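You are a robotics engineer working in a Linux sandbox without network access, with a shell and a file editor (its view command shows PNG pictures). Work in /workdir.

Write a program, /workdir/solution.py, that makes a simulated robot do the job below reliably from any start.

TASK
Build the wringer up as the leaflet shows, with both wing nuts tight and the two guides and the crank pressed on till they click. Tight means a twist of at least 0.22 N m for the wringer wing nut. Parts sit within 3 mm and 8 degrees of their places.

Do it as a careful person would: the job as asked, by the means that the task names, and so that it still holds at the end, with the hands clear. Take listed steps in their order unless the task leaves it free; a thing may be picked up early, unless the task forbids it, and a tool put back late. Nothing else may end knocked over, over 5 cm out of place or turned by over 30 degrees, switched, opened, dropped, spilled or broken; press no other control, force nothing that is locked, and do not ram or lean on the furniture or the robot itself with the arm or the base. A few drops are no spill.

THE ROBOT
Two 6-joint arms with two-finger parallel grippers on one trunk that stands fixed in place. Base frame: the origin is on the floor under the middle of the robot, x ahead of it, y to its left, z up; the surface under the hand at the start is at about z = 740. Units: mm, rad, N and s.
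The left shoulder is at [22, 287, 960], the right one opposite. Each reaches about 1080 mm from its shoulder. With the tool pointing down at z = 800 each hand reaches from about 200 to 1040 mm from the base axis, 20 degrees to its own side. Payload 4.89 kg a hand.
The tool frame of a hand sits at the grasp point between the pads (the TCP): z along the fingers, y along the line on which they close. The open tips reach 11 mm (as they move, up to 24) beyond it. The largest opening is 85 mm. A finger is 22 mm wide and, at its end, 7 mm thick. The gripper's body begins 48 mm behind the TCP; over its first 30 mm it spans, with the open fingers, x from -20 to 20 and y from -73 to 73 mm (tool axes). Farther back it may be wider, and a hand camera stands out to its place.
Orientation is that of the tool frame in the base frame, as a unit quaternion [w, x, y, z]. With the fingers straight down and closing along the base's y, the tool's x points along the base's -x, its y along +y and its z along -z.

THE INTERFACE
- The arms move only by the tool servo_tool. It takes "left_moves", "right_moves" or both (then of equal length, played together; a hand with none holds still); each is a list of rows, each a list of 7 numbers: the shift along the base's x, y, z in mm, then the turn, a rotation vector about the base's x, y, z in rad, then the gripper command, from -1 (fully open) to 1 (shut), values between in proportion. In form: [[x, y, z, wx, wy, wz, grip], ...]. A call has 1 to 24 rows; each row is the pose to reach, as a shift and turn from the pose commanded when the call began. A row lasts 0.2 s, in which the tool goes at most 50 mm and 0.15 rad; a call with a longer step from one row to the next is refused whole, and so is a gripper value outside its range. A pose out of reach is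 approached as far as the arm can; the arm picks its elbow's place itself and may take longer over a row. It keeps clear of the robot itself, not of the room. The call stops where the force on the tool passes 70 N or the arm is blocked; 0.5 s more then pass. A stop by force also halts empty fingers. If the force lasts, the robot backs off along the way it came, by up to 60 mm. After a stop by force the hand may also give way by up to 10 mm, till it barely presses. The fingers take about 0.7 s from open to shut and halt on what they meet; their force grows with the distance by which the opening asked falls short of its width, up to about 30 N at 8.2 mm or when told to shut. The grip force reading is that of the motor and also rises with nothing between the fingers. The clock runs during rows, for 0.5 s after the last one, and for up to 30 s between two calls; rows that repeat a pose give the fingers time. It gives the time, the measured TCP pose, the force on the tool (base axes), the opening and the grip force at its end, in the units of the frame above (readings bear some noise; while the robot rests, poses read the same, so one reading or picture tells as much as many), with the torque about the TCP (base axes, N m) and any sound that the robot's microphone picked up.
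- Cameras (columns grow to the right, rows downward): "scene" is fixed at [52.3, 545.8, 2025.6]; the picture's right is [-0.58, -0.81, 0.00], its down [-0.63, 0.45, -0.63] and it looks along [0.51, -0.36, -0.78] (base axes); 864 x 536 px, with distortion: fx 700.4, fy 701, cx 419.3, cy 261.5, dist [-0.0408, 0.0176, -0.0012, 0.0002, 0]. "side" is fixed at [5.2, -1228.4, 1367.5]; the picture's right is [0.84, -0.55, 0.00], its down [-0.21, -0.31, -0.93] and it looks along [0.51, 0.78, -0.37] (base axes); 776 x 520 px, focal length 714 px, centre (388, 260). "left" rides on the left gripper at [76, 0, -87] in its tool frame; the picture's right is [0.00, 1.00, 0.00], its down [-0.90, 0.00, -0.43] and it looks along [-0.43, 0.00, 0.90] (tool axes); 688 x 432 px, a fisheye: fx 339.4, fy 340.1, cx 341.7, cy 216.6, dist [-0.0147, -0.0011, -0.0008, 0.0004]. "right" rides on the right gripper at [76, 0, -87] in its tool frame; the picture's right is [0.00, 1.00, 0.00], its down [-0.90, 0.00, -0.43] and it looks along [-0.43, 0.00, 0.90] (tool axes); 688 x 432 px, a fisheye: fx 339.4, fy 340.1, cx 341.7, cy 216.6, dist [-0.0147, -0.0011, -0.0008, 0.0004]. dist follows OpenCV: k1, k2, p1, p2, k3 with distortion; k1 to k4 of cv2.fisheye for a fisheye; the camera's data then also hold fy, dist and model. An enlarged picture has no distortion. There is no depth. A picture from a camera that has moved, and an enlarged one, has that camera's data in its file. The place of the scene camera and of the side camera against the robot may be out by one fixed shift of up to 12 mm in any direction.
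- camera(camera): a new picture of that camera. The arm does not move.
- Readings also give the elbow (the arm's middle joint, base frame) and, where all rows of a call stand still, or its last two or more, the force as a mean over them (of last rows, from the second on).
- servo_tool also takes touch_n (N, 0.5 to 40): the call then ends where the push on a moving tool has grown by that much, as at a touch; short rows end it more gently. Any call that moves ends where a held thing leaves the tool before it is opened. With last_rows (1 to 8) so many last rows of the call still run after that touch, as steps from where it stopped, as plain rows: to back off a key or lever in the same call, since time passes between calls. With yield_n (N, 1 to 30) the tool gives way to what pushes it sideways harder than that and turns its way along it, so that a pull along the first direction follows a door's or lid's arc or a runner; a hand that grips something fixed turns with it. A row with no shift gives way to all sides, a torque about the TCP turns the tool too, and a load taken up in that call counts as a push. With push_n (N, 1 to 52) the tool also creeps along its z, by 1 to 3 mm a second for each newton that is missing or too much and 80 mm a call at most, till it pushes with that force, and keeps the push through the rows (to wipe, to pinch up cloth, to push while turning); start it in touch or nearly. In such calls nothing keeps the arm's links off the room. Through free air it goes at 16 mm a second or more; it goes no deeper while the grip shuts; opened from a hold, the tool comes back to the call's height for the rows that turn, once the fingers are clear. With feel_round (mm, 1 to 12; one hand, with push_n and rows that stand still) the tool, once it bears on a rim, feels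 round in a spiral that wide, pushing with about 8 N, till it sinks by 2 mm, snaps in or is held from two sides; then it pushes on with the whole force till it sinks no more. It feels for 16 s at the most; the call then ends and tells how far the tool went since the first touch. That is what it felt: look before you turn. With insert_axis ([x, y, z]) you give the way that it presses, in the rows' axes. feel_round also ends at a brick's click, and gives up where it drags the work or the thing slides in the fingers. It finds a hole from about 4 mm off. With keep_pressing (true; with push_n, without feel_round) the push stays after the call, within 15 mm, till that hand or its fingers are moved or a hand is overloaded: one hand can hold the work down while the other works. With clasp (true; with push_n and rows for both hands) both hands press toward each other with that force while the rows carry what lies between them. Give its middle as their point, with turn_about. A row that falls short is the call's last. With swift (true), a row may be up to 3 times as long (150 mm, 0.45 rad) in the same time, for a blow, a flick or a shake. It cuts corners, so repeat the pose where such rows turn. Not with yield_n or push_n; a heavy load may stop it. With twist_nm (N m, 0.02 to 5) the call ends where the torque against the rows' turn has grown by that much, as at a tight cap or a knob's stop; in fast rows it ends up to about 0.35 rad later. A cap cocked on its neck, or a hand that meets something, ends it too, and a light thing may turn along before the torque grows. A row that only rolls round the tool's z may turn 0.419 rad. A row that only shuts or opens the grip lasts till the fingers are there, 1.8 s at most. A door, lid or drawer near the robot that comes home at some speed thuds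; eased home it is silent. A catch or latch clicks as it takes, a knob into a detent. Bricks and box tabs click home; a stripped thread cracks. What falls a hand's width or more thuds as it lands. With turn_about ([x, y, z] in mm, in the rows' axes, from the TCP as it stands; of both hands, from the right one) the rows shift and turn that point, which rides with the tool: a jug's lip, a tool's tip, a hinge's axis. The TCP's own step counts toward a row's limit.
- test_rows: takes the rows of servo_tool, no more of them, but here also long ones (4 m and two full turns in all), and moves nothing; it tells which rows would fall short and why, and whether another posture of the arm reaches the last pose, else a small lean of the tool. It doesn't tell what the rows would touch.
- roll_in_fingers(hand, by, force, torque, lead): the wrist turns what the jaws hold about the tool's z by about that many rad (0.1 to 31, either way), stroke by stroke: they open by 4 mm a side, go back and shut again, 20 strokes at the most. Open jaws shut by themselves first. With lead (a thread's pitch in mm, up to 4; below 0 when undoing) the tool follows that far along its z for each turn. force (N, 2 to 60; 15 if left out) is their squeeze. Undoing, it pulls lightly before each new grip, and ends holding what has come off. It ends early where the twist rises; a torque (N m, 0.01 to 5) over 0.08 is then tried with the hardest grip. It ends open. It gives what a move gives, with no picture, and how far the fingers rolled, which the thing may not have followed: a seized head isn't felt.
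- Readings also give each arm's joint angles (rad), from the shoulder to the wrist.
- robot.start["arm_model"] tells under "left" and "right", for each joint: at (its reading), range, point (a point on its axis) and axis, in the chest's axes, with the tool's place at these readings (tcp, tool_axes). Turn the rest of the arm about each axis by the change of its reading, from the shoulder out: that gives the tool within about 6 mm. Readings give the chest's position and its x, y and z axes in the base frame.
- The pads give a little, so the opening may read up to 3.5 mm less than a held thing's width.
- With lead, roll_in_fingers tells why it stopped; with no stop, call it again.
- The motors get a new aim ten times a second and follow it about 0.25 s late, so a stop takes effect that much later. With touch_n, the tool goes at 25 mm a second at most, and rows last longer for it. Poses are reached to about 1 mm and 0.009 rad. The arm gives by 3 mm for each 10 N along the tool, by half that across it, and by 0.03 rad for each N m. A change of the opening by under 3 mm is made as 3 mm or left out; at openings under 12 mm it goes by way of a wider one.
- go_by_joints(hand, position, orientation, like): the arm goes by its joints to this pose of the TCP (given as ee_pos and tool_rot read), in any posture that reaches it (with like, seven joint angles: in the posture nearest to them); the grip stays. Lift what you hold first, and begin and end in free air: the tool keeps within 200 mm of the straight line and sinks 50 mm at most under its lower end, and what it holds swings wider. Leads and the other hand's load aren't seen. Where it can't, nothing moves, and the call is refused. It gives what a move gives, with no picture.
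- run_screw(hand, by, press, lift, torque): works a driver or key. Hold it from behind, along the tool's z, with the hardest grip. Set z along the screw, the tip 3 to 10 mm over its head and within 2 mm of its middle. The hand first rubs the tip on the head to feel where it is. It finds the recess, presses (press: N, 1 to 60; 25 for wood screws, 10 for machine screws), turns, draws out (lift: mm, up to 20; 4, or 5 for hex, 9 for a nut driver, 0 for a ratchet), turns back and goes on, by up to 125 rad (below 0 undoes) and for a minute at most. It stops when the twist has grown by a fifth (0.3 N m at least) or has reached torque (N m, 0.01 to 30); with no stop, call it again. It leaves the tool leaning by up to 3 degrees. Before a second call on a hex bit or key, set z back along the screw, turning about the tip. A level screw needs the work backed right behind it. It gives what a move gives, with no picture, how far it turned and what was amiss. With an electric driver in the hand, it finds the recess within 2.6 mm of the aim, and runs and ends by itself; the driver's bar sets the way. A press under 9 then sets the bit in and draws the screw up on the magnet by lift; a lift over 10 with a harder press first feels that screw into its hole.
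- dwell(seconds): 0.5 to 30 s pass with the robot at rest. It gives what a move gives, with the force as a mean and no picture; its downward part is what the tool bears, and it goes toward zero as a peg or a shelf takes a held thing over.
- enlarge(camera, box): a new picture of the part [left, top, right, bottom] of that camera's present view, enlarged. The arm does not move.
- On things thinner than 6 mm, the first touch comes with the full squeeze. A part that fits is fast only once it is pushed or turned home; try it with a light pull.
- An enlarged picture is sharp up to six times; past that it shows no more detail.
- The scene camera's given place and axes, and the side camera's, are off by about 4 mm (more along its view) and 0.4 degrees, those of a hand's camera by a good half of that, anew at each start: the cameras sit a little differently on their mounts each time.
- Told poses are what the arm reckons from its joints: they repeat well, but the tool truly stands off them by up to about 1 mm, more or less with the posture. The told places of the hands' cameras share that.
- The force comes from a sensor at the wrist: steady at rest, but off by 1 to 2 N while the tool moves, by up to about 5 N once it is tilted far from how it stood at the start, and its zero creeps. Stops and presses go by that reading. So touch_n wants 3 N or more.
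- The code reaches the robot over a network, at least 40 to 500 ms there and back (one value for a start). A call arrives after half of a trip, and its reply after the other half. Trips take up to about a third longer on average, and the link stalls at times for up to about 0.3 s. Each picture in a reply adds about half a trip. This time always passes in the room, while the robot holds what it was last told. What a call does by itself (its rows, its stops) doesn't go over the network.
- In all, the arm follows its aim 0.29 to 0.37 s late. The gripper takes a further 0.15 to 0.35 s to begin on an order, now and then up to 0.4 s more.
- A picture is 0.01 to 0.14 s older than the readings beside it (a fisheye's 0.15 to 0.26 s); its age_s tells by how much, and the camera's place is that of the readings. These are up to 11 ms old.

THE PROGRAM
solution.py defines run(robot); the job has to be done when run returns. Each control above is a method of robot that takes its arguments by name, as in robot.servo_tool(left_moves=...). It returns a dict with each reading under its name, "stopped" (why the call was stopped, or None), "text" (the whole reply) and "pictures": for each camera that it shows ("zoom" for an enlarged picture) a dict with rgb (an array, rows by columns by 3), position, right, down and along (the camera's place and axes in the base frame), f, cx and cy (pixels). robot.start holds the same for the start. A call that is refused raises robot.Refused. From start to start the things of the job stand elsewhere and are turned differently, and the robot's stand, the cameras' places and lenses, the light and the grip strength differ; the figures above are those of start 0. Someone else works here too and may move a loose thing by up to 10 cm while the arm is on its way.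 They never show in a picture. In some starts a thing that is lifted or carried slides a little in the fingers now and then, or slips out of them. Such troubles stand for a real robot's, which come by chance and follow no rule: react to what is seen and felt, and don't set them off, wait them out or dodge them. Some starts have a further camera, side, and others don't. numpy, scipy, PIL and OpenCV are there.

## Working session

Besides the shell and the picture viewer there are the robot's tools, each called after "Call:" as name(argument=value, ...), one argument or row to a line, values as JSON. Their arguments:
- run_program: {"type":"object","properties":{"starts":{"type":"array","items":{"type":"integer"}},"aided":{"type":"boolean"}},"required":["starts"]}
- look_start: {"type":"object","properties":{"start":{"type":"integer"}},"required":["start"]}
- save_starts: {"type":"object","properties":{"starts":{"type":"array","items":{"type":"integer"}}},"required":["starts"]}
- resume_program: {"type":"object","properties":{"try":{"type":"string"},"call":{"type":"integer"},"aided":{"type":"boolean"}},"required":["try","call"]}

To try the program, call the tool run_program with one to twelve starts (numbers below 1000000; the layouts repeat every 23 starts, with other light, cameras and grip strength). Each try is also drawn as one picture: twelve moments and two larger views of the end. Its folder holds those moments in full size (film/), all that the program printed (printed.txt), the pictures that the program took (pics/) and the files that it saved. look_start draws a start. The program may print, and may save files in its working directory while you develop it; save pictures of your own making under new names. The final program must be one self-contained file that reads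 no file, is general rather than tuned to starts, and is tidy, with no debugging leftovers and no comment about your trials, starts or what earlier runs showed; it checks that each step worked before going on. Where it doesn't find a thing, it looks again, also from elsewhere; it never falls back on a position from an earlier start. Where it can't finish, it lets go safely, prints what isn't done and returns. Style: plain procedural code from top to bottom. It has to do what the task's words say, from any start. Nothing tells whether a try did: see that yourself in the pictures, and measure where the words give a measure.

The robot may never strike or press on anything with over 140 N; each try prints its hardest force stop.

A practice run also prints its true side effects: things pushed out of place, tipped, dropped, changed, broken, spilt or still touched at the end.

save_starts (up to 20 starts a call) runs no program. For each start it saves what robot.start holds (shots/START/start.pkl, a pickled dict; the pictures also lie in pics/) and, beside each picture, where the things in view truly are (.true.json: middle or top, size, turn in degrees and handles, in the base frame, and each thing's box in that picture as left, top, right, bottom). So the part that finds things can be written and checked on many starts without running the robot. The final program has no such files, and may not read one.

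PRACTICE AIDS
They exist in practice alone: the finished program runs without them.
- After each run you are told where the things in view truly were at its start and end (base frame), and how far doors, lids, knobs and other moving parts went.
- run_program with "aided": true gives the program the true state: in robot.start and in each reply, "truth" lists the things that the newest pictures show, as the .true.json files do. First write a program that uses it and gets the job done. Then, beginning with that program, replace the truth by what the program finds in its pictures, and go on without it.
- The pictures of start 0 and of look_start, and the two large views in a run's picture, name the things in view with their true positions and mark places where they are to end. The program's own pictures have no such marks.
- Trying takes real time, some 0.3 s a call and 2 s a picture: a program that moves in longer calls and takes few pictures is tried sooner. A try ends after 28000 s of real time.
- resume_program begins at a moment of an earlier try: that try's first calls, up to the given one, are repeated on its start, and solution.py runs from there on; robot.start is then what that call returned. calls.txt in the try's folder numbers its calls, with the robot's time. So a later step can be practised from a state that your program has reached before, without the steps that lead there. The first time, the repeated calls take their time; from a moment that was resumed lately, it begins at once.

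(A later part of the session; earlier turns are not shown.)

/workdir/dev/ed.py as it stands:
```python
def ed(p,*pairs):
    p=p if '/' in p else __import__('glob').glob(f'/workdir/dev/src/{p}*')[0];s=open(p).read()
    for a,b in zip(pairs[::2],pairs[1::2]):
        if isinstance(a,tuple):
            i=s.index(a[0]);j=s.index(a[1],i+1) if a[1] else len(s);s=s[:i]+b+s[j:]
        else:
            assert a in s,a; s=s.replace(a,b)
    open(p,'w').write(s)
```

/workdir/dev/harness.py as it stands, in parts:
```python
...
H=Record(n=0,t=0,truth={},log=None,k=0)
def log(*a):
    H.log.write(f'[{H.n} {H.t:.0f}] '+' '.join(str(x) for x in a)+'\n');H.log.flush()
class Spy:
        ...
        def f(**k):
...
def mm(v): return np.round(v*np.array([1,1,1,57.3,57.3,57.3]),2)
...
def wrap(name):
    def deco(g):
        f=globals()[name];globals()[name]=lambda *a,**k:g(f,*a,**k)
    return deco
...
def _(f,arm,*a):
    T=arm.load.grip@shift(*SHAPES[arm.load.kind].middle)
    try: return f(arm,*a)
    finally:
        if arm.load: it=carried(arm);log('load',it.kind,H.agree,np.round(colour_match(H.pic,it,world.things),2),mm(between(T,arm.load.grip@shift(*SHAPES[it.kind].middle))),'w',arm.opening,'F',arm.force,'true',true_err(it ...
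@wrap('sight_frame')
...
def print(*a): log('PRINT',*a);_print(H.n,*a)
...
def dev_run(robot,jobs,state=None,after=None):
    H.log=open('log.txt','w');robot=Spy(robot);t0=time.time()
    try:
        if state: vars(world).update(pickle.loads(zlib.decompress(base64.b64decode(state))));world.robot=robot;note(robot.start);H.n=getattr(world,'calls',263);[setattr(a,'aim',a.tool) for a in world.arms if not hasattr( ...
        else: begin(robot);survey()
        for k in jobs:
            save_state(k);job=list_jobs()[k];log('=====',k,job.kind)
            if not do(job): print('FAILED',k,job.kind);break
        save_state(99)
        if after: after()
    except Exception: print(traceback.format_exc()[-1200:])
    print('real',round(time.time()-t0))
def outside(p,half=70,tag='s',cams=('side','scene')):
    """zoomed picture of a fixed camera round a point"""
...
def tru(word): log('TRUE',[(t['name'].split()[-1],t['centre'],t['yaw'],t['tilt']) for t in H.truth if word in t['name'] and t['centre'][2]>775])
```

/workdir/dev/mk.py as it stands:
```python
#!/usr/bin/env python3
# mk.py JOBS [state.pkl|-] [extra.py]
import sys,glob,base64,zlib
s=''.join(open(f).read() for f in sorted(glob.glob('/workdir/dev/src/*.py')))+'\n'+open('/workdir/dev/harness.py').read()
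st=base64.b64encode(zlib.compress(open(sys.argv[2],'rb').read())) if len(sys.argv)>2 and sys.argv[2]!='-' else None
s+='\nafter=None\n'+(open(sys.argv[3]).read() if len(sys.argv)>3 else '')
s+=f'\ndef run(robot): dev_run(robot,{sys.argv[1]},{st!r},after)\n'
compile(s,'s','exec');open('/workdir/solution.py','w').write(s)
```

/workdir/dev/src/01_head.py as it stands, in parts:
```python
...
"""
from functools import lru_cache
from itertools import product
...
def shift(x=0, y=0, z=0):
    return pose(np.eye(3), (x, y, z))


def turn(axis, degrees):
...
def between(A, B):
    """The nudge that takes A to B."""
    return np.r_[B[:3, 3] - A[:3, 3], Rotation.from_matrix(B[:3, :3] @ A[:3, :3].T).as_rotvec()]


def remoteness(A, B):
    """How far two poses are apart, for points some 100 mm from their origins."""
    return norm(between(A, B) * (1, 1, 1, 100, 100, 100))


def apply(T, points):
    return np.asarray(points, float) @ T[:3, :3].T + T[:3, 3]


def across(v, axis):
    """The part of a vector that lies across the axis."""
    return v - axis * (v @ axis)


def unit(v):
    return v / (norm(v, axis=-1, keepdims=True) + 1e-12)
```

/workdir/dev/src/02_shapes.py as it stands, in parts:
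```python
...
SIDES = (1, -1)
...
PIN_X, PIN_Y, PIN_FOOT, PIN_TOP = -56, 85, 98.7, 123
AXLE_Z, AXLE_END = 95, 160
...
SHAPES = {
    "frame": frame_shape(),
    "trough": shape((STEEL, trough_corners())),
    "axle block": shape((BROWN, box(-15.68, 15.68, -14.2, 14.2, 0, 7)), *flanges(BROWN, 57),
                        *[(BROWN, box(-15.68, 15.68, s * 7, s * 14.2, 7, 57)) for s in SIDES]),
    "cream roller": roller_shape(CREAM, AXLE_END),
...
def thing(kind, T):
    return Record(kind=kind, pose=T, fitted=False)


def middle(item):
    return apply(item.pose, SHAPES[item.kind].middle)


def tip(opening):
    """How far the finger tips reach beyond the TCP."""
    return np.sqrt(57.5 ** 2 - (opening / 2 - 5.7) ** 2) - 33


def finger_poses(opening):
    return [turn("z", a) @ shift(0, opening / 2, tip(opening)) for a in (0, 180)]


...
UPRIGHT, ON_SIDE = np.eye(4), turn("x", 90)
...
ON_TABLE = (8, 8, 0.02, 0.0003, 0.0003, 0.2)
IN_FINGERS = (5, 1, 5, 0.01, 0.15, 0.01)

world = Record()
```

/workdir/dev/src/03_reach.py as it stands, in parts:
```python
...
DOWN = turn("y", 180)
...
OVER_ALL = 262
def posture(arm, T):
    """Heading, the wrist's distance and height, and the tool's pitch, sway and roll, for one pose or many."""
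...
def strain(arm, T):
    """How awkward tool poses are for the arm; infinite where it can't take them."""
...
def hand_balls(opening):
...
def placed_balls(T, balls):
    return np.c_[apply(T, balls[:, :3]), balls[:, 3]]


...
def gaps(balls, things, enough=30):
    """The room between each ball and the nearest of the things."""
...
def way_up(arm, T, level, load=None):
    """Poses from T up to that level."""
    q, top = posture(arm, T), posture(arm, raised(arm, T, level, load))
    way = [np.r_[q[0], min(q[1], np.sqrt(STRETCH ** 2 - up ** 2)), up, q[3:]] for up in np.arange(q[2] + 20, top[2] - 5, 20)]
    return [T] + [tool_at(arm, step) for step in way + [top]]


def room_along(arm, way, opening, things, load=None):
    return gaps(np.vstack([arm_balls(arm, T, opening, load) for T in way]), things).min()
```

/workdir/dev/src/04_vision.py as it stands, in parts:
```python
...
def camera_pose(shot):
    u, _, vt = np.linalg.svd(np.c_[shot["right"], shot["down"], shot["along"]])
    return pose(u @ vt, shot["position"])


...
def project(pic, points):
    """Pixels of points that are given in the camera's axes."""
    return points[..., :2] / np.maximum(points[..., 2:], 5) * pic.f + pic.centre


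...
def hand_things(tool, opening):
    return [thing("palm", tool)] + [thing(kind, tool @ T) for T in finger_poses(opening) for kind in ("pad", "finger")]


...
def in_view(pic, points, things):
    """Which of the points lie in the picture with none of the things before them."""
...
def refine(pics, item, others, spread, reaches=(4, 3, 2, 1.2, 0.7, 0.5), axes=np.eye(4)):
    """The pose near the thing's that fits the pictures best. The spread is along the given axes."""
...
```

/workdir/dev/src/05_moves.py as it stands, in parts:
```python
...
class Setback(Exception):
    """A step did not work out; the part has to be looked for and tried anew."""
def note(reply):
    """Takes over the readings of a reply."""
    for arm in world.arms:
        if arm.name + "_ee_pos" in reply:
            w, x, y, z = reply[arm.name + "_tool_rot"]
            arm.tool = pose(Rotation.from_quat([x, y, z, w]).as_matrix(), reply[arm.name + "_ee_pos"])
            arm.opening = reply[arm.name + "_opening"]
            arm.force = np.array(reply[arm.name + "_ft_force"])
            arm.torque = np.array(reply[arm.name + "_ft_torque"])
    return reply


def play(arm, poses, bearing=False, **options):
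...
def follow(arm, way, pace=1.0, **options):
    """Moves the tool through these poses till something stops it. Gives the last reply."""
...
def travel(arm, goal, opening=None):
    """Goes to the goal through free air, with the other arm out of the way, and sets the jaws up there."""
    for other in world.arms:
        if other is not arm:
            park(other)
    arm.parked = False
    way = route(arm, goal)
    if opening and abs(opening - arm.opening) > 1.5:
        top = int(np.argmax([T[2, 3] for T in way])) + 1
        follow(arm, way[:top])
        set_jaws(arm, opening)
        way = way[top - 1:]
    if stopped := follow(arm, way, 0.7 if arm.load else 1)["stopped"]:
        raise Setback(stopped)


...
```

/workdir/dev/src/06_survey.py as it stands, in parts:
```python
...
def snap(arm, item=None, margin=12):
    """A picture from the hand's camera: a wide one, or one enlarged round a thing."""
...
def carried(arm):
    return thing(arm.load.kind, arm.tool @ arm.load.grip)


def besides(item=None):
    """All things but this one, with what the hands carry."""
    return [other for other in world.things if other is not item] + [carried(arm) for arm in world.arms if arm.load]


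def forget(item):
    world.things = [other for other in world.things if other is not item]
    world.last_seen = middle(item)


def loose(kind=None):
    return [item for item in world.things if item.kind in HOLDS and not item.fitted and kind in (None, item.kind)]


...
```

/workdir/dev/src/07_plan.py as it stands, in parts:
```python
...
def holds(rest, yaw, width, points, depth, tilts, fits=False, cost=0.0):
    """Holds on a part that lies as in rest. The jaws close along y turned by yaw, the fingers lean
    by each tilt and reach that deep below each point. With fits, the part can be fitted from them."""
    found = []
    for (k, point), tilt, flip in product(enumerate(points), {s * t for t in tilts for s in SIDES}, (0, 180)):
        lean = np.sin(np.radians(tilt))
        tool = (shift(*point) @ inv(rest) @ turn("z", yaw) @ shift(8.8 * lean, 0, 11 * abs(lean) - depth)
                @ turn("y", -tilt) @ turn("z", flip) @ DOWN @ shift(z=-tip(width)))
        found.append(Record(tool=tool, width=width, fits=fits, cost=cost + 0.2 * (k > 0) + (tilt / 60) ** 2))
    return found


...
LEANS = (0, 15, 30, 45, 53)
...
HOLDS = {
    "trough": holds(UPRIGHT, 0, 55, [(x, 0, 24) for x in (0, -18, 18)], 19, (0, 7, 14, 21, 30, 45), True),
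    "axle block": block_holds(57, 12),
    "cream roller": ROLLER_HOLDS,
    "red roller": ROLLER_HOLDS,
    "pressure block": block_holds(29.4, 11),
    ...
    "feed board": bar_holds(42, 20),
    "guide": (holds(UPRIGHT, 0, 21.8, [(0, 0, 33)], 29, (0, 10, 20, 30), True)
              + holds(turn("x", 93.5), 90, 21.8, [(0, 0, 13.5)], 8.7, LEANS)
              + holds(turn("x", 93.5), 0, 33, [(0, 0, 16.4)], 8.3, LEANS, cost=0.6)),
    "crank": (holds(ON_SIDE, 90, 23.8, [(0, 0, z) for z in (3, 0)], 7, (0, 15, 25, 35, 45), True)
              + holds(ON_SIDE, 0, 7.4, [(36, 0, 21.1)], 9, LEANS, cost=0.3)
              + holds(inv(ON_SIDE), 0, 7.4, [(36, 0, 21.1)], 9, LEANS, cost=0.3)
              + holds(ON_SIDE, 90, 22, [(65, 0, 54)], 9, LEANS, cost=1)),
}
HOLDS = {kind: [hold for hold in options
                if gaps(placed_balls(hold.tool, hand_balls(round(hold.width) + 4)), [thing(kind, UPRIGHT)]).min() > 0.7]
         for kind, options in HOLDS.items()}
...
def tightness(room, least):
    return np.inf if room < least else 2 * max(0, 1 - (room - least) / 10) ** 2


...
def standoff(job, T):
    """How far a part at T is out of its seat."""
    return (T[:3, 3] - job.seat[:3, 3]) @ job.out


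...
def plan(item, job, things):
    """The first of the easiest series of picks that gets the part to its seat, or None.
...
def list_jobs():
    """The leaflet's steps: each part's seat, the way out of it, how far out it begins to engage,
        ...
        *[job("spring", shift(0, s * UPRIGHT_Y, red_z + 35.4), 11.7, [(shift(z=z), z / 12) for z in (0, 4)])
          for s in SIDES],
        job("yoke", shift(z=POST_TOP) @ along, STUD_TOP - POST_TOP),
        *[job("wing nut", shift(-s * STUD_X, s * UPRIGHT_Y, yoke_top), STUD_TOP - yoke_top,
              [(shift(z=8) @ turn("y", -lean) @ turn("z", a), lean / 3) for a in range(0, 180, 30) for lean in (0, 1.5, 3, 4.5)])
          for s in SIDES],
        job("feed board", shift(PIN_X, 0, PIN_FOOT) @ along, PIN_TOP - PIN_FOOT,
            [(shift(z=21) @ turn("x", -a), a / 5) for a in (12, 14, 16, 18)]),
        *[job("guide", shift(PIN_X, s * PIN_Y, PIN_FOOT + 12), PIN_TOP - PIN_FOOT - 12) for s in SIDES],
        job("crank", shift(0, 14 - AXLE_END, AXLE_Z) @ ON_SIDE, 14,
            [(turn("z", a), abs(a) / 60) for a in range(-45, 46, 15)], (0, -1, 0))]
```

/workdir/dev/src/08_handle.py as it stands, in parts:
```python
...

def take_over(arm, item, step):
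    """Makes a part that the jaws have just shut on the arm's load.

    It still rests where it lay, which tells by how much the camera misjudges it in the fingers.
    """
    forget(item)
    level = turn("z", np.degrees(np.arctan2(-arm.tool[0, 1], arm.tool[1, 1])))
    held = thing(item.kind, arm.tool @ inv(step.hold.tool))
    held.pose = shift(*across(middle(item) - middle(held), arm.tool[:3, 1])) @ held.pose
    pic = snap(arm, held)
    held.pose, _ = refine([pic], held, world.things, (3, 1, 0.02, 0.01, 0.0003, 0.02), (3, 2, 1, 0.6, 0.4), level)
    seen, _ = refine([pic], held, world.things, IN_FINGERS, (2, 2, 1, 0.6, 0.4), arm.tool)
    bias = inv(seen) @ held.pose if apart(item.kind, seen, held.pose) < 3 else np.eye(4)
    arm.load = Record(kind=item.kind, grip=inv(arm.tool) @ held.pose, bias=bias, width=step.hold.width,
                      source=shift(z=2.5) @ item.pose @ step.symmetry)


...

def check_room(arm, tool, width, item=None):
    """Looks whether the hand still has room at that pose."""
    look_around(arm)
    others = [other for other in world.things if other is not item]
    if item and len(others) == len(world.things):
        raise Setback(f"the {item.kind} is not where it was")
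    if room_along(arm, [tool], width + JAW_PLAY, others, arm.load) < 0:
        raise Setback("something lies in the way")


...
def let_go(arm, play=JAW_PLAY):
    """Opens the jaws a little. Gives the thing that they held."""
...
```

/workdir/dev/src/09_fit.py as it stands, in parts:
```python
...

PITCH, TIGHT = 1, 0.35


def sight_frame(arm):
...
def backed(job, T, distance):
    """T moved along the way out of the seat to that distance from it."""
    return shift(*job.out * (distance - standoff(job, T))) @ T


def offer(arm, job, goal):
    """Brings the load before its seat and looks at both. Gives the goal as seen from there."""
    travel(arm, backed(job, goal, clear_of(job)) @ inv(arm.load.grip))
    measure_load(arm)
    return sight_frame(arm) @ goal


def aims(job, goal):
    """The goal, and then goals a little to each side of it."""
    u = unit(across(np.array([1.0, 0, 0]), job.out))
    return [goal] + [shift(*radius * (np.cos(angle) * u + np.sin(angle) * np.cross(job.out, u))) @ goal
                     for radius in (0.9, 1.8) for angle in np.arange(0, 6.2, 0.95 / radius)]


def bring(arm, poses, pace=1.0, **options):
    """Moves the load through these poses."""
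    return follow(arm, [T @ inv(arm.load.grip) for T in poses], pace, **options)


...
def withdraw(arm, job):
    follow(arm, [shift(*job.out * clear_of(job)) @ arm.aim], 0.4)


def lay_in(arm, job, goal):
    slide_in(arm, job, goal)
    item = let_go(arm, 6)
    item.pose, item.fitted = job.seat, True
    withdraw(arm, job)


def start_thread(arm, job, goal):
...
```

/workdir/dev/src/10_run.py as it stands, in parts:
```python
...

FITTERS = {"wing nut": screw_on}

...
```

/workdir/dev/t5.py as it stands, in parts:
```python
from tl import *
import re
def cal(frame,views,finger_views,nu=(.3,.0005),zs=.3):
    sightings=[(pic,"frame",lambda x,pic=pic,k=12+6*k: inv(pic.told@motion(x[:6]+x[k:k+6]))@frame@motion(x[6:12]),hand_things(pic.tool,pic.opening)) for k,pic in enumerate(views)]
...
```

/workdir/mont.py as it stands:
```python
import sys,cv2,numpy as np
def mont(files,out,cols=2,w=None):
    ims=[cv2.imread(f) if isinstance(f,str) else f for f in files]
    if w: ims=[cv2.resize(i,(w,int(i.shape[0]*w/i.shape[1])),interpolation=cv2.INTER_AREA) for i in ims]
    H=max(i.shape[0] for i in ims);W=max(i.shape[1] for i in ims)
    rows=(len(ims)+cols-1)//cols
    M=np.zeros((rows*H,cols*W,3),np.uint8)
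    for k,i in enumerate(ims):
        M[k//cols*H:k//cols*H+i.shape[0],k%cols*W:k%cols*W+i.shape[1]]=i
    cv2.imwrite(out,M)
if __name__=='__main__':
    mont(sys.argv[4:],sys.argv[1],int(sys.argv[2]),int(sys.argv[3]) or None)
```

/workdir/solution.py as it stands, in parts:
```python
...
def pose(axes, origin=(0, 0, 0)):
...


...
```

View /workdir/pics/m1.png

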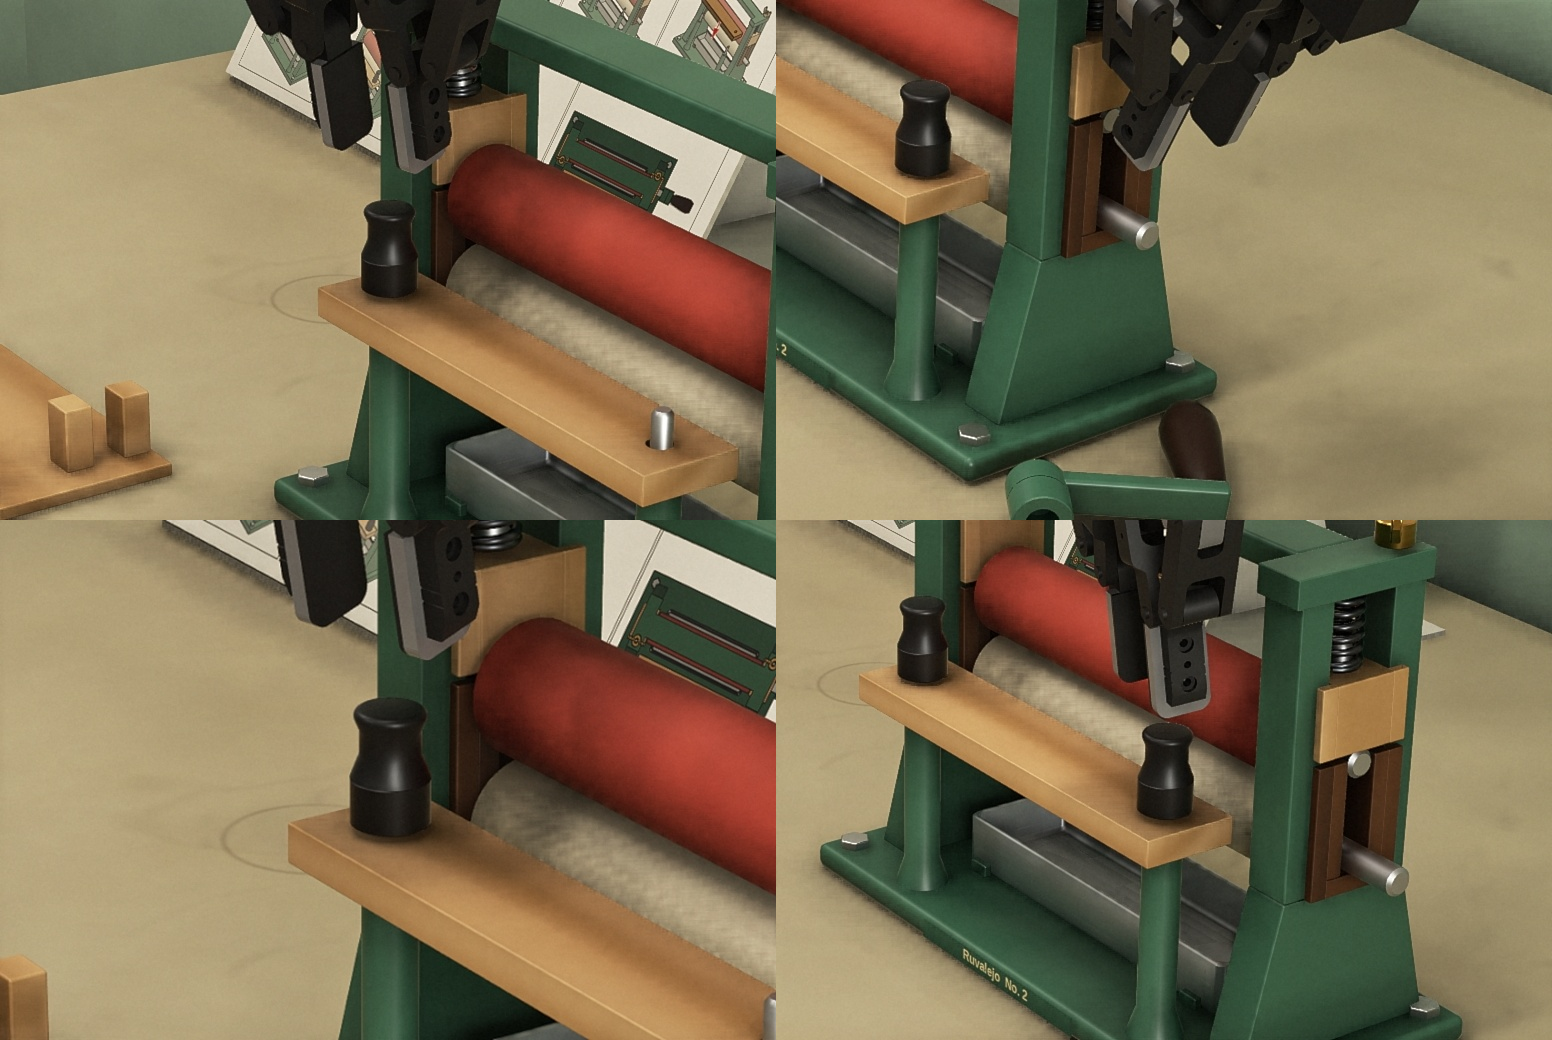

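```bash
cd /workdir/dev; python3 - <<'E'
from ed import ed
ed('08',('def take_over','def check_room'),'''def edge_field(pic):
    """The direction of the edges at each pixel near the fingers, whichever side of them is the lighter."""
    per_mm = pic.f / 115
    smooth = cv2.GaussianBlur(pic.lab, (0, 0), 0.2 * per_mm)
    gx, gy = (cv2.Sobel(smooth, -1, *order) * per_mm / 8 for order in ((1, 0), (0, 1)))
    energy = (gx * gx + gy * gy).sum(2) + 1e-6
    scale = np.sqrt(energy * (cv2.GaussianBlur(energy, (0, 0), 1.5 * per_mm) + 4))
    field = np.dstack([(gx * gx - gy * gy).sum(2) / scale, 2 * (gx * gy).sum(2) / scale]).astype(np.float32)
    return field - cv2.GaussianBlur(field, (0, 0), 1.5 * per_mm)


def looks(pic, field, marks):
    """How the picture looks at these points, which are given in the camera's axes."""
    return unit(cv2.remap(field, project(pic, marks).astype(np.float32), None, cv2.INTER_LINEAR).ravel())


def take_over(arm, item, step):
    """Makes a part that the jaws have just shut on the arm's load, and notes how it looks in them."""
    forget(item)
    level = turn("z", np.degrees(np.arctan2(-arm.tool[0, 1], arm.tool[1, 1])))
    held = thing(item.kind, arm.tool @ inv(step.hold.tool))
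    held.pose = shift(*across(middle(item) - middle(held), arm.tool[:3, 1])) @ held.pose
    pic = snap(arm, held)
    held.pose, _ = refine([pic], held, world.things, (3, 1, 0.02, 0.01, 0.0003, 0.02), (3, 2, 1, 0.6, 0.4), level)
    points = apply(held.pose, SHAPES[item.kind].points)
    points = apply(inv(pic.eye), points[in_view(pic, points, [held] + hand_things(pic.tool, pic.opening))])
    marks = points[:, None] + [(x, y, 0) for x, y in product(np.linspace(-1, 1, 7), repeat=2)]
    arm.load = Record(kind=item.kind, grip=inv(arm.tool) @ held.pose, width=step.hold.width, marks=marks,
                      look=looks(pic, edge_field(pic), marks), source=shift(z=2.5) @ item.pose @ step.symmetry)


def measure_load(arm):
    """Measures how far the load has slid down in the fingers."""
    load, pic = arm.load, snap(arm, carried(arm))
    field, up = edge_field(pic), pic.eye[2, :3]
    score, sunk = max((load.look @ looks(pic, field, load.marks - d * up), d) for d in np.arange(-3, 16, 0.25))
    if score < 0.2:
        raise Setback(f"the {load.kind} does not lie in the fingers as it should")
    if abs(sunk) > 0.6:
        load.grip, load.marks = shift(*-sunk * arm.tool[2, :3]) @ load.grip, load.marks - sunk * up
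    return score


''')
ed('02','IN_FINGERS = (5, 1, 5, 0.01, 0.15, 0.01)\n','')
ed('07',('    "crank": (holds(ON_SIDE, 90, 23.8','              + holds(ON_SIDE, 90, 22'),'''    "crank": (holds(ON_SIDE, 0, 7.4, [(x, 0, 21.1) for x in (25, 28, 31, 36)], 9, LEANS, True)
              + holds(inv(ON_SIDE), 0, 7.4, [(x, 0, 21.1) for x in (25, 28, 31, 36)], 9, LEANS, True)
              + holds(ON_SIDE, 90, 23.8, [(0, 0, 3)], 7, LEANS, cost=0.5)
''','cost + 0.2 * (k > 0) +','cost + norm(np.subtract(point, points[0])) / 50 +','(k, point), tilt, flip in product(enumerate(points),','point, tilt, flip in product(points,',
'''shift(0, 14 - AXLE_END, AXLE_Z) @ ON_SIDE, 14,
            [(turn("z", a), abs(a) / 60) for a in range(-45, 46, 15)]''','''shift(0, 18 - AXLE_END, AXLE_Z) @ ON_SIDE @ turn("z", -90), 18,
            [(turn("z", a), abs(a) / 10) for a in range(-20, 21, 5)]''')
ed('/workdir/dev/harness.py',"    try: return f(arm,*a)\n    finally:\n        if arm.load:","    H.agree=0\n    try: H.agree=round(f(arm,*a),2)\n    finally:\n        if arm.load:")
E
cat > e9.py <<'E'
def push(arm,job,most,w):
    follow(arm,[arm.aim]*3,bearing=True)
    follow(arm,[shift(*job.out*-14)@arm.aim],.04,touch_n=4);p0=arm.tool[:3,3];o=[]
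    for k in range(25):
        r=follow(arm,[shift(*job.out*-2)@arm.aim],bearing=True)
        o.append(f'{(p0-arm.tool[:3,3])@job.out:.1f}:{arm.force@job.out:.0f}')
        if 'snap' in r['text'] or arm.force@job.out>most: break
    log('push',p0-job.seat[:3,3],*o,arm.force,arm.torque,[k for k in r if not k.startswith(('left','right','chest'))]);outside(job.seat[:3,3],60);tru(w)
    return 'snap' in r['text']
def finger_press(arm,job,height,R):
    T=shift(*job.seat[:3,3])@R@DOWN;P=np.vstack([apply(T@F,SHAPES['pad'].corners) for F in finger_poses(0)]);d=P@job.out
    c=P[d<d.min()+.01].mean(0);T=shift(*job.seat[:3,3]+job.out*(height+8)-c)@T
    travel(arm,shift(*job.out*10)@T,.01);follow(arm,[T]);push(arm,job,55,job.kind);follow(arm,[shift(*job.out*10)@T],.3);outside(job.seat[:3,3],60);tru(job.kind)
def crank_test(arm,job,goal):
    p=job.seat[:3,3]+job.out*20
    for aim in aims(job,offer(arm,job,goal)):
        bring(arm,[backed(job,aim,job.entry+5)]*3);free=arm.force
        bring(arm,[backed(job,aim,-8)],.04,touch_n=10);d=standoff(job,carried(arm).pose);log('touch at',round(d,1));outside(p,50);tru('crank')
        if d<job.entry-4: break
    if not push(arm,job,16,'crank'):
        it=let_go(arm,10);it.pose,it.fitted=job.seat,True;outside(p,50);tru('crank')
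        follow(arm,[arm.aim@shift(z=-50)],.4);outside(p);tru('crank')
        world.robot.dwell(seconds=20);outside(p,100);tru('crank')
        if [t for t in H.truth if 'crank' in t['name'] and t['centre'][2]>775]: finger_press(arm,job,26,turn('x',50)@turn('z',-90))
    else: let_go(arm);follow(arm,[arm.aim@shift(z=-50)],.4);outside(p);tru('crank')
FITTERS['crank']=crank_test
def after():
    arm=world.arms[1]
    for k in (13,14): finger_press(arm,list_jobs()[k],32.8,turn('y',-20))
    S=[]
    for roll in (-34,56,146):
        travel(arm,shift(600,-400,1080)@turn('z',-34)@turn('x',-17)@turn('z',roll+34)@DOWN,30)
        s=H.side;q=apply(inv(camera_pose(s)),apply(arm.tool,(0,0,-80)));uv=q[:2]/q[2]*s['f']+[s['cx'],s['cy']];h=115*s['f']/q[2]
        S.append((world.robot.enlarge(camera='side',box=[int(uv[0]-1.5*h),int(uv[1]-h),int(uv[0]+1.5*h),int(uv[1]+h)])['pictures']['zoom'],arm.tool))
    pickle.dump(S,open('hand.pkl','wb'))
E
cat > p3.py <<'E'
from tl import *
import time
vars(world).update(pickle.load(open(sys.argv[1],'rb')))
for k in map(int,sys.argv[2:]):
  job=list_jobs()[k]
  for it in loose(job.kind):
    t=time.time();s=plan(it,job,besides(it))
    print(middle(it).round(),round(time.time()-t),s and (s.arm.name,round(s.cost,1),[posture(world.arms[c[0]],T)[3:].round().tolist() for c,T in zip(s.chain,s.tools)],s.hold.tool[:3,3],mm(between(job.seat,s.goal))))
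E
python3 p3.py ../runs/019_start52/state15.pkl 15; ./mk.py '[15]' ../runs/019_start52/state15.pkl e9.py
```

```text
[ 856. -402.  754.] 0 None
```

```bash
cd /workdir/dev; cat > p4.py <<'E'
from tl import *
vars(world).update(pickle.load(open('../runs/019_start52/state15.pkl','rb')))
job=list_jobs()[15];it=loose('crank')[0];arm=world.arms[1];th=besides(it)
print(len(HOLDS['crank']),sum(h.fits for h in HOLDS['crank']))
for h in holds(ON_SIDE, 0, 7.4, [(x, 0, 21.1) for x in (25, 28, 31, 36)], 9, LEANS, True)[::2]:
    B=placed_balls(h.tool,hand_balls(11));g=gaps(B,[thing('crank',UPRIGHT)]);print(h.tool[:3,3].round(),np.degrees(np.arcsin(h.tool[0,2])).round(),g.min().round(1),B[g.argmin()].round(),end=' | ')
E
python3 p4.py
```

```text
132 100
[25. 15. 21.] 0.0 1.8 [23. -5. 30.  4.] | [33. 18. 21.] -30.0 -0.4 [12.  2. 15.  0.] | [38. 15. 21.] -53.0 0.6 [62. 16. 34.  6.] | [14. 16. 21.] 45.0 -1.6 [11.  9. 12.  4.] | [21. 17. 21.] 15.0 1.8 [24. -3. 30.  4.] | [29. 17. 21.] -15.0 0.7 [13. -3. 15.  0.] | [36. 16. 21.] -45.0 1.1 [12.  7. 15.  0.] | [12. 15. 21.] 53.0 -3.8 [ 7.  9. 12.  4.] | [17. 18. 21.] 30.0 0.9 [14.  8. 12.  4.] | [28. 15. 21.] 0.0 1.8 [26. -5. 30.  4.] | [36. 18. 21.] -30.0 1.8 [15.  2. 27.  0.] | [41. 15. 21.] -53.0 0.2 [65. 16. 34.  6.] | [17. 16. 21.] 45.0 0.5 [11. 11. 12.  4.] | [24. 17. 21.] 15.0 1.8 [27. -3. 30.  4.] | [32. 17. 21.] -15.0 1.8 [16. -3. 27.  0.] | [39. 16. 21.] -45.0 1.8 [15.  7. 27.  0.] | [15. 15. 21.] 53.0 -1.9 [ 8. 11. 12.  4.] | [20. 18. 21.] 30.0 1.8 [28. -1. 30.  4.] | [31. 15. 21.] 0.0 1.8 [29. -5. 30.  4.] | [39. 18. 21.] -30.0 1.8 [18.  2. 27.  0.] | [44. 15. 21.] -53.0 0.5 [68. 16. 34.  6.] | [20. 16. 21.] 45.0 1.8 [33. -0. 30.  4.] | [27. 17. 21.] 15.0 1.8 [30. -3. 30.  4.] | [35. 17. 21.] -15.0 1.8 [19. -3. 27.  0.] | [42.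 16. 21.] -45.0 1.8 [18.  7. 27.  0.] | [18. 15. 21.] 53.0 -1.5 [-6. 16.  8.  6.] | [23. 18. 21.] 30.0 1.8 [31. -1. 30.  4.] | [36. 15. 21.] 0.0 1.8 [34. -5. 30.  4.] | [44. 18. 21.] -30.0 1.8 [23.  2. 27.  0.] | [49. 15. 21.] -53.0 1.8 [30.  4. 30.  4.] | [25. 16. 21.] 45.0 1.8 [38. -0. 30.  4.] | [32. 17. 21.] 15.0 1.8 [35. -3. 30.  4.] | [40. 17. 21.] -15.0 1.8 [24. -3. 27.  0.] | [47. 16. 21.] -45.0 1.8 [23.  7. 27.  0.] | [23. 15. 21.] 53.0 -2.5 [-1. 16.  8.  6.] | [28. 18. 21.] 30.0 1.8 [36. -1. 30.  4.] | 
```

```bash
cd /workdir/dev; python3 - <<'E'
from ed import ed
ed('07',('    "crank": (holds(ON_SIDE, 0, 7.4','}\nHOLDS = {kind'),'''    "crank": (holds(HANDLE_UP, 0, 23.8, [(0, 0, 15)], 11, (20, 27, 34, 41), True)
              + holds(ON_SIDE, 0, 7.4, [(36, 0, 21.1)], 9, LEANS, cost=0.3)
              + holds(inv(ON_SIDE), 0, 7.4, [(36, 0, 21.1)], 9, LEANS, cost=0.3)
              + holds(ON_SIDE, 90, 24, [(65, 0, 62)], 9, LEANS, cost=1)
              + holds(inv(ON_SIDE), 90, 24, [(65, 0, 62)], 9, LEANS, cost=1)),
''','[(turn("z", a), abs(a) / 10) for a in range(-20, 21, 5)], (0, -1, 0))]','out=(0, -1, 0))]',', 18,\n            out=',', 18, out=')
ed('02','UPRIGHT, ON_SIDE = np.eye(4), turn("x", 90)','UPRIGHT, ON_SIDE, HANDLE_UP = np.eye(4), turn("x", 90), turn("y", 16.1)','360, 0) for s in SIDES],','360, 0) for s in SIDES] + [(HANDLE_UP, 360, 0.01)],')
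E
python3 p3.py ../runs/019_start52/state15.pkl 15; ./mk.py '[15]' ../runs/019_start52/state15.pkl e9.py
```

```text
[ 856. -402.  754.] 1 ('right', np.float64(7.3), [[-16.0, 21.0, -55.0], [59.0, 22.0, 31.0], [-12.0, 16.0, 129.0], [-21.0, 51.0, -63.0]], array([65.  , 17.42, 69.68]), array([-178.96,   -4.83,  -89.24,  -24.67,   92.66, -123.13]))
```

```bash
cd /workdir/dev; python3 - <<'E'
from ed import ed
open('src/09_fit.py','a').write('''def pressing_pose(arm, job, item):
    """The roomiest pose in which a corner of the shut fingers stands over the part's top."""
    def cost(T):
        way = way_up(arm, T, OVER_ALL) + [shift(*job.out * -12) @ T]
        return strain(arm, T) + tightness(room_along(arm, way, 0, besides(item)), 2) + 3 * T[:3, 2] @ job.out

    poses = [job.seat @ shift(z=TOPS[job.kind] + 15) @ turn("z", heading) @ turn("y", -tilt) @ shift(7.5, 0, -5)
             @ turn("z", flip) @ DOWN @ shift(z=-tip(0))
             for heading, tilt, flip in product(range(0, 360, 30), (15, 22, 30, 38, 45), (0, 180))]
    return min((T for T in poses if strain(arm, T) < np.inf), key=cost)


def press_on(arm, job, goal):
    """Sets the part on its pin, and presses it harder and harder till it clicks."""
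    world.clicked = False
    start = pressing_pose(arm, job, lay_in(arm, job, goal))
    if not world.clicked:
        travel(arm, start, 0)
        free = arm.force
        follow(arm, [shift(*job.out * -15) @ start], 0.04, touch_n=4)
        while not world.clicked and (arm.force - free) @ job.out < 55 and remoteness(arm.aim, start) < 60:
            follow(arm, [shift(*job.out * -1.5) @ arm.aim], bearing=True)
        follow(arm, [start], 0.2)
    follow(arm, way_up(arm, arm.tool, OVER_ALL), 0.6)


''')
ed('09','PITCH, TIGHT = 1, 0.35\n','PITCH, TIGHT = 1, 0.35\nTOPS = {"guide": 32.8, "crank": 26}\n','''    item.pose, item.fitted = job.seat, True
    withdraw(arm, job)
''','''    item.pose, item.fitted = job.seat, True
    withdraw(arm, job)
    return item
''')
ed('05','if opening and abs(','if opening is not None and abs(','''            arm.torque = np.array(reply[arm.name + "_ft_torque"])
''','''            arm.torque = np.array(reply[arm.name + "_ft_torque"])
    for sound in re.findall(r"snap|click|pop", "".join(re.findall(r"heard:.*", reply["text"]))):
        world.clicked = sound != "pop"
''')
ed('01','from functools','import re\nfrom functools')
ed('07','PIN_TOP - PIN_FOOT - 12) for s in SIDES],','PIN_TOP - PIN_FOOT - 12, [(shift(z=1), 0)])\n          for s in SIDES],','29, (0, 10, 20, 30), True)','27, (20, 27, 34), True)')
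ed('10','{"wing nut": screw_on}','{"wing nut": screw_on, "guide": press_on, "crank": press_on}')
E
cat > e9.py <<'E'
@wrap('follow')
def _(f,arm,way,*a,**k):
    r=f(arm,way,*a,**k)
    if k.get('bearing') and arm.opening<2: H.o.append(f'{norm(arm.force):.0f}')
    return r
def guide_test(arm,job,goal):
    H.o=[];press_on(arm,job,goal);log('forces',*H.o,world.clicked);outside(job.seat[:3,3],60);tru(job.kind)
@wrap('slide_in')
def _(f,arm,job,goal):
    if job.kind!='crank': return f(arm,job,goal)
    p=job.seat[:3,3]+job.out*20
    for aim in aims(job,offer(arm,job,goal)):
        bring(arm,[backed(job,aim,job.entry+5)]*3);free=arm.force
        bring(arm,[backed(job,aim,-9)],.04,touch_n=10);d=standoff(job,carried(arm).pose);log('touch at',round(d,1));outside(p,50);tru('crank')
        if d<job.entry-4: break
    for k in range(20):
        follow(arm,[shift(*job.out*-1.5)@arm.aim],bearing=True);H.o.append(f'{standoff(job,carried(arm).pose):.1f}:{(arm.force-free)@job.out:.0f}')
        if (arm.force-free)@job.out>14: break
    outside(p,50);tru('crank');follow(arm,[arm.tool],bearing=True)
@wrap('withdraw')
def _(f,arm,job):
    f(arm,job)
    if job.kind=='crank': outside(job.seat[:3,3],60);tru('crank');world.robot.dwell(seconds=20);outside(job.seat[:3,3],60);tru('crank')
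FITTERS['guide']=FITTERS['crank']=guide_test
def after():
    arm=world.arms[1];S=[]
    for roll in (-34,56,146):
        travel(arm,shift(600,-400,1080)@turn('z',-34)@turn('x',-17)@turn('z',roll+34)@DOWN,30)
        s=H.side;q=apply(inv(camera_pose(s)),apply(arm.tool,(0,0,-80)));uv=q[:2]/q[2]*s['f']+[s['cx'],s['cy']];h=115*s['f']/q[2]
        S.append((world.robot.enlarge(camera='side',box=[int(uv[0]-1.5*h),int(uv[1]-h),int(uv[0]+1.5*h),int(uv[1]+h)])['pictures']['zoom'],arm.tool))
    pickle.dump(S,open('hand.pkl','wb'))
E
./mk.py '[1,2,3,12,13,15]' - e9.py
```

```text
(no output)
```

Call:
run_program(
  starts=[52,18],
  aided=true,
)

```text
start 52: the program ran to its end; ended at 167 s after 98 calls; force stops 0; side effects: wringer fork0 is still touched; picture: runs/020_start52/film.png
truly, at the start (base frame, mm): drip trough middle [680.0, -243.0, 752.0], turned 77.0 degrees; forked axle block middle [777.0, -521.0, 768.0], turned -89.0 degrees; forked axle block middle [968.0, -372.0, 768.0], turned 151.0 degrees; cream driven roller middle [658.0, 166.0, 766.0], turned 180.0 degrees; red top roller middle [732.0, 180.0, 766.0], turned 0.0 degrees; pale pressure block middle [775.0, -677.0, 760.0], turned -87.0 degrees; pale pressure block middle [637.0, -436.0, 760.0], turned -150.0 degrees; steel coil spring middle [965.0, -441.0, 756.0], turned -156.0 degrees; steel coil spring middle [650.0, -377.0, 756.0], turned -159.0 degrees; green top yoke middle [836.0, 155.0, 746.0], turned -93.0 degrees; beech feed board middle [939.0, 178.0, 746.0], turned 104.0 degrees; wringer wing nut middle [700.0, -619.0, 748.0], turned -132.0 degrees; wringer wing nut middle [864.0, -563.0, 748.0], turned 25.0 degrees; black cloth guide middle [698.0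, -421.0, 751.0], turned -29.0 degrees; black cloth guide middle [935.0, -497.0, 751.0], turned -149.0 degrees; wringer crank middle [858.0, -402.0, 753.0], turned 16.0 degrees
truly, at the end (base frame, mm): drip trough middle [680.0, -243.0, 752.0], turned 77.0 degrees; forked axle block middle [777.0, -520.0, 769.0], turned -88.0 degrees; forked axle block middle [968.0, -372.0, 768.0], turned 151.0 degrees; cream driven roller middle [658.0, 166.0, 766.0], turned 180.0 degrees; red top roller middle [732.0, 180.0, 766.0], turned 0.0 degrees; pale pressure block middle [775.0, -677.0, 760.0], turned -87.0 degrees; pale pressure block middle [637.0, -436.0, 760.0], turned -150.0 degrees; steel coil spring middle [965.0, -441.0, 756.0], turned -156.0 degrees; steel coil spring middle [650.0, -377.0, 756.0], turned -159.0 degrees; green top yoke middle [836.0, 155.0, 746.0], turned -93.0 degrees; beech feed board middle [939.0, 178.0, 746.0], turned 104.0 degrees; wringer wing nut middle [700.0, -619.0, 748.0], turned -132.0 degrees; wringer wing nut middle [864.0, -563.0, 748.0], turned 25.0 degrees; black cloth guide middle [698.0, -421.0, 751.0], turned -29.0 degrees; black cloth guide middle [935.0, -497.0, 751.0], turned -149.0 degrees; wringer crank middle [858.0, -402.0, 753.0], turned 16.0 degrees
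98 File "solution.py", line 1445, in _
    log('PICK',it.kind,middle(it).round(),s.arm.name,round(s.cost,1),[posture(world.arms[c[0]],T)[3:].round().tolist() for c,T in zip(s.chain,s.tools)]);f(it,s)
                                                                                                                                                         ~^^^^^^
  File "solution.py", line 1189, in pick
    take_over(arm, item, step)
    ~~~~~~~~~^^^^^^^^^^^^^^^^^
  File "solution.py", line 1405, in <lambda>
    f=globals()[name];globals()[name]=lambda *a,**k:g(f,*a,**k)
                                                    ~^^^^^^^^^^
  File "solution.py", line 1451, in _
    f(arm,it,s);it=carried(arm);M=shift(*SHAPES[it.kind].middle);log('take',H.agree,mm(between(inv(s.hold.tool)@M,arm.load.grip@M)),'bias',mm(between(it.pose@M,it.pose@inv(arm.load.bias)@M)),'w',arm.opening,'true',true_err(it));draw(H.pic,[it],world.things,'t '+it.kind)
                                                                                                                                                                            ^^^^^^^^^^^^^
AttributeError: 'types.SimpleNamespace' object has no attribute 'bias'

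98 real 168

start 18: the program ran to its end; ended at 216 s after 96 calls; force stops 0; side effects: wringer fork0 is still touched; picture: runs/020_start18/film.png
truly, at the start (base frame, mm): drip trough middle [681.0, -46.0, 752.0], turned -70.0 degrees; forked axle block middle [718.0, -183.0, 768.0], turned 123.0 degrees; forked axle block middle [654.0, -483.0, 768.0], turned -74.0 degrees; cream driven roller middle [658.0, 366.0, 766.0], turned 180.0 degrees; red top roller middle [732.0, 380.0, 766.0], turned 0.0 degrees; pale pressure block middle [685.0, 171.0, 760.0], turned -84.0 degrees; pale pressure block middle [871.0, -150.0, 760.0], turned 114.0 degrees; steel coil spring middle [675.0, -406.0, 756.0], turned -16.0 degrees; steel coil spring middle [997.0, -285.0, 756.0], turned 171.0 degrees; green top yoke middle [815.0, 341.0, 746.0], turned -94.0 degrees; beech feed board middle [955.0, 417.0, 746.0], turned 124.0 degrees; wringer wing nut middle [739.0, -327.0, 748.0], turned 24.0 degrees; wringer wing nut middle [713.0, -246.0, 748.0], turned -159.0 degrees; black cloth guide middle [800.0, -287.0, 751.0], turned 132.0 degrees; black cloth guide middle [800.0, -372.0, 751.0], turned 56.0 degrees; wringer crank middle [978.0, -190.0, 753.0], turned -21.0 degrees
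truly, at the end (base frame, mm): drip trough middle [681.0, -46.0, 752.0], turned -70.0 degrees; forked axle block middle [719.0, -183.0, 769.0], turned 123.0 degrees; forked axle block middle [654.0, -483.0, 768.0], turned -74.0 degrees; cream driven roller middle [658.0, 366.0, 766.0], turned 180.0 degrees; red top roller middle [732.0, 380.0, 766.0], turned 0.0 degrees; pale pressure block middle [685.0, 171.0, 760.0], turned -84.0 degrees; pale pressure block middle [871.0, -150.0, 760.0], turned 114.0 degrees; steel coil spring middle [675.0, -406.0, 756.0], turned -16.0 degrees; steel coil spring middle [997.0, -285.0, 756.0], turned 171.0 degrees; green top yoke middle [815.0, 341.0, 746.0], turned -94.0 degrees; beech feed board middle [955.0, 417.0, 746.0], turned 124.0 degrees; wringer wing nut middle [739.0, -327.0, 748.0], turned 24.0 degrees; wringer wing nut middle [713.0, -246.0, 748.0], turned -159.0 degrees; black cloth guide middle [800.0, -287.0, 751.0], turned 132.0 degrees; black cloth guide middle [800.0, -372.0, 751.0], turned 56.0 degrees; wringer crank middle [978.0, -190.0, 753.0], turned -21.0 degrees
96 File "solution.py", line 1445, in _
    log('PICK',it.kind,middle(it).round(),s.arm.name,round(s.cost,1),[posture(world.arms[c[0]],T)[3:].round().tolist() for c,T in zip(s.chain,s.tools)]);f(it,s)
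                                                                                                                                                         ~^^^^^^
  File "solution.py", line 1189, in pick
    take_over(arm, item, step)
    ~~~~~~~~~^^^^^^^^^^^^^^^^^
  File "solution.py", line 1405, in <lambda>
    f=globals()[name];globals()[name]=lambda *a,**k:g(f,*a,**k)
                                                    ~^^^^^^^^^^
  File "solution.py", line 1451, in _
    f(arm,it,s);it=carried(arm);M=shift(*SHAPES[it.kind].middle);log('take',H.agree,mm(between(inv(s.hold.tool)@M,arm.load.grip@M)),'bias',mm(between(it.pose@M,it.pose@inv(arm.load.bias)@M)),'w',arm.opening,'true',true_err(it));draw(H.pic,[it],world.things,'t '+it.kind)
                                                                                                                                                                            ^^^^^^^^^^^^^
AttributeError: 'types.SimpleNamespace' object has no attribute 'bias'

96 real 171
```

```bash
cd /workdir/dev; python3 - <<'E'
from ed import ed
ed('/workdir/dev/harness.py',"'bias',mm(between(it.pose@M,it.pose@inv(arm.load.bias)@M)),","","print(traceback.format_exc()[-1200:])","print([(f.name,f.lineno) for f in traceback.extract_tb(e.__traceback__) if f.name not in('_','<lambda>')],repr(e))","except Exception: print([","except Exception as e: print([")
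E
./mk.py '[1,2,3,12,13,15]' - e9.py; python3 -m pyflakes ../solution.py 2>&1 | head -5; cat > p5.py <<'E'
from tl import *
vars(world).update(pickle.load(open('../runs/019_start52/state99.pkl','rb')))
for k in (13,14,15):
    job=list_jobs()[k];it=min(world.things,key=lambda t:norm(t.pose[:3,3]-job.seat[:3,3]));T=pressing_pose(world.arms[1],job,it);print(posture(world.arms[1],T),room_along(world.arms[1],[shift(*job.out*-10)@T],0,world.things))
E
python3 p5.py
```

```text
python3.13: No module named pyflakes
[ 15.27 647.07 167.61  14.58   3.72  14.13] -0.5
[  4.33 589.37 166.91  15.    -1.16  -4.3 ] -0.5
[-18.46 788.41  58.86 -49.61  48.03 -65.96] -3.7325317547305232
```

```bash
cd /workdir/dev; python3 - <<'E'
from ed import ed
ed('09',('        way = way_up(arm, T, OVER_ALL) + [shift','    poses = [job.seat'),'''        way = [shift(*job.out * -d) @ T for d in (12, 5)] + way_up(arm, T, OVER_ALL)
        return (strain(arm, T) + 1.5 * T[:3, 2] @ job.out + tightness(room_along(arm, way, 0, besides(item)), 2)
                + tightness(3 * room_along(arm, way[1:], 0, [item]), 2))

''')
E
sed -i 's/;T=pressing_pose/;it.pose=job.seat;T=pressing_pose/' p5.py; python3 p5.py; ./mk.py '[1,2,3,12,13,15]' - e9.py
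```

```text
[ 15.27 647.07 167.61  14.58   3.72  14.13] -0.5
[  4.33 589.37 166.91  15.    -1.16  -4.3 ] -0.5
[-18.46 788.41  58.86 -49.61  48.03 -65.96] -0.5
```

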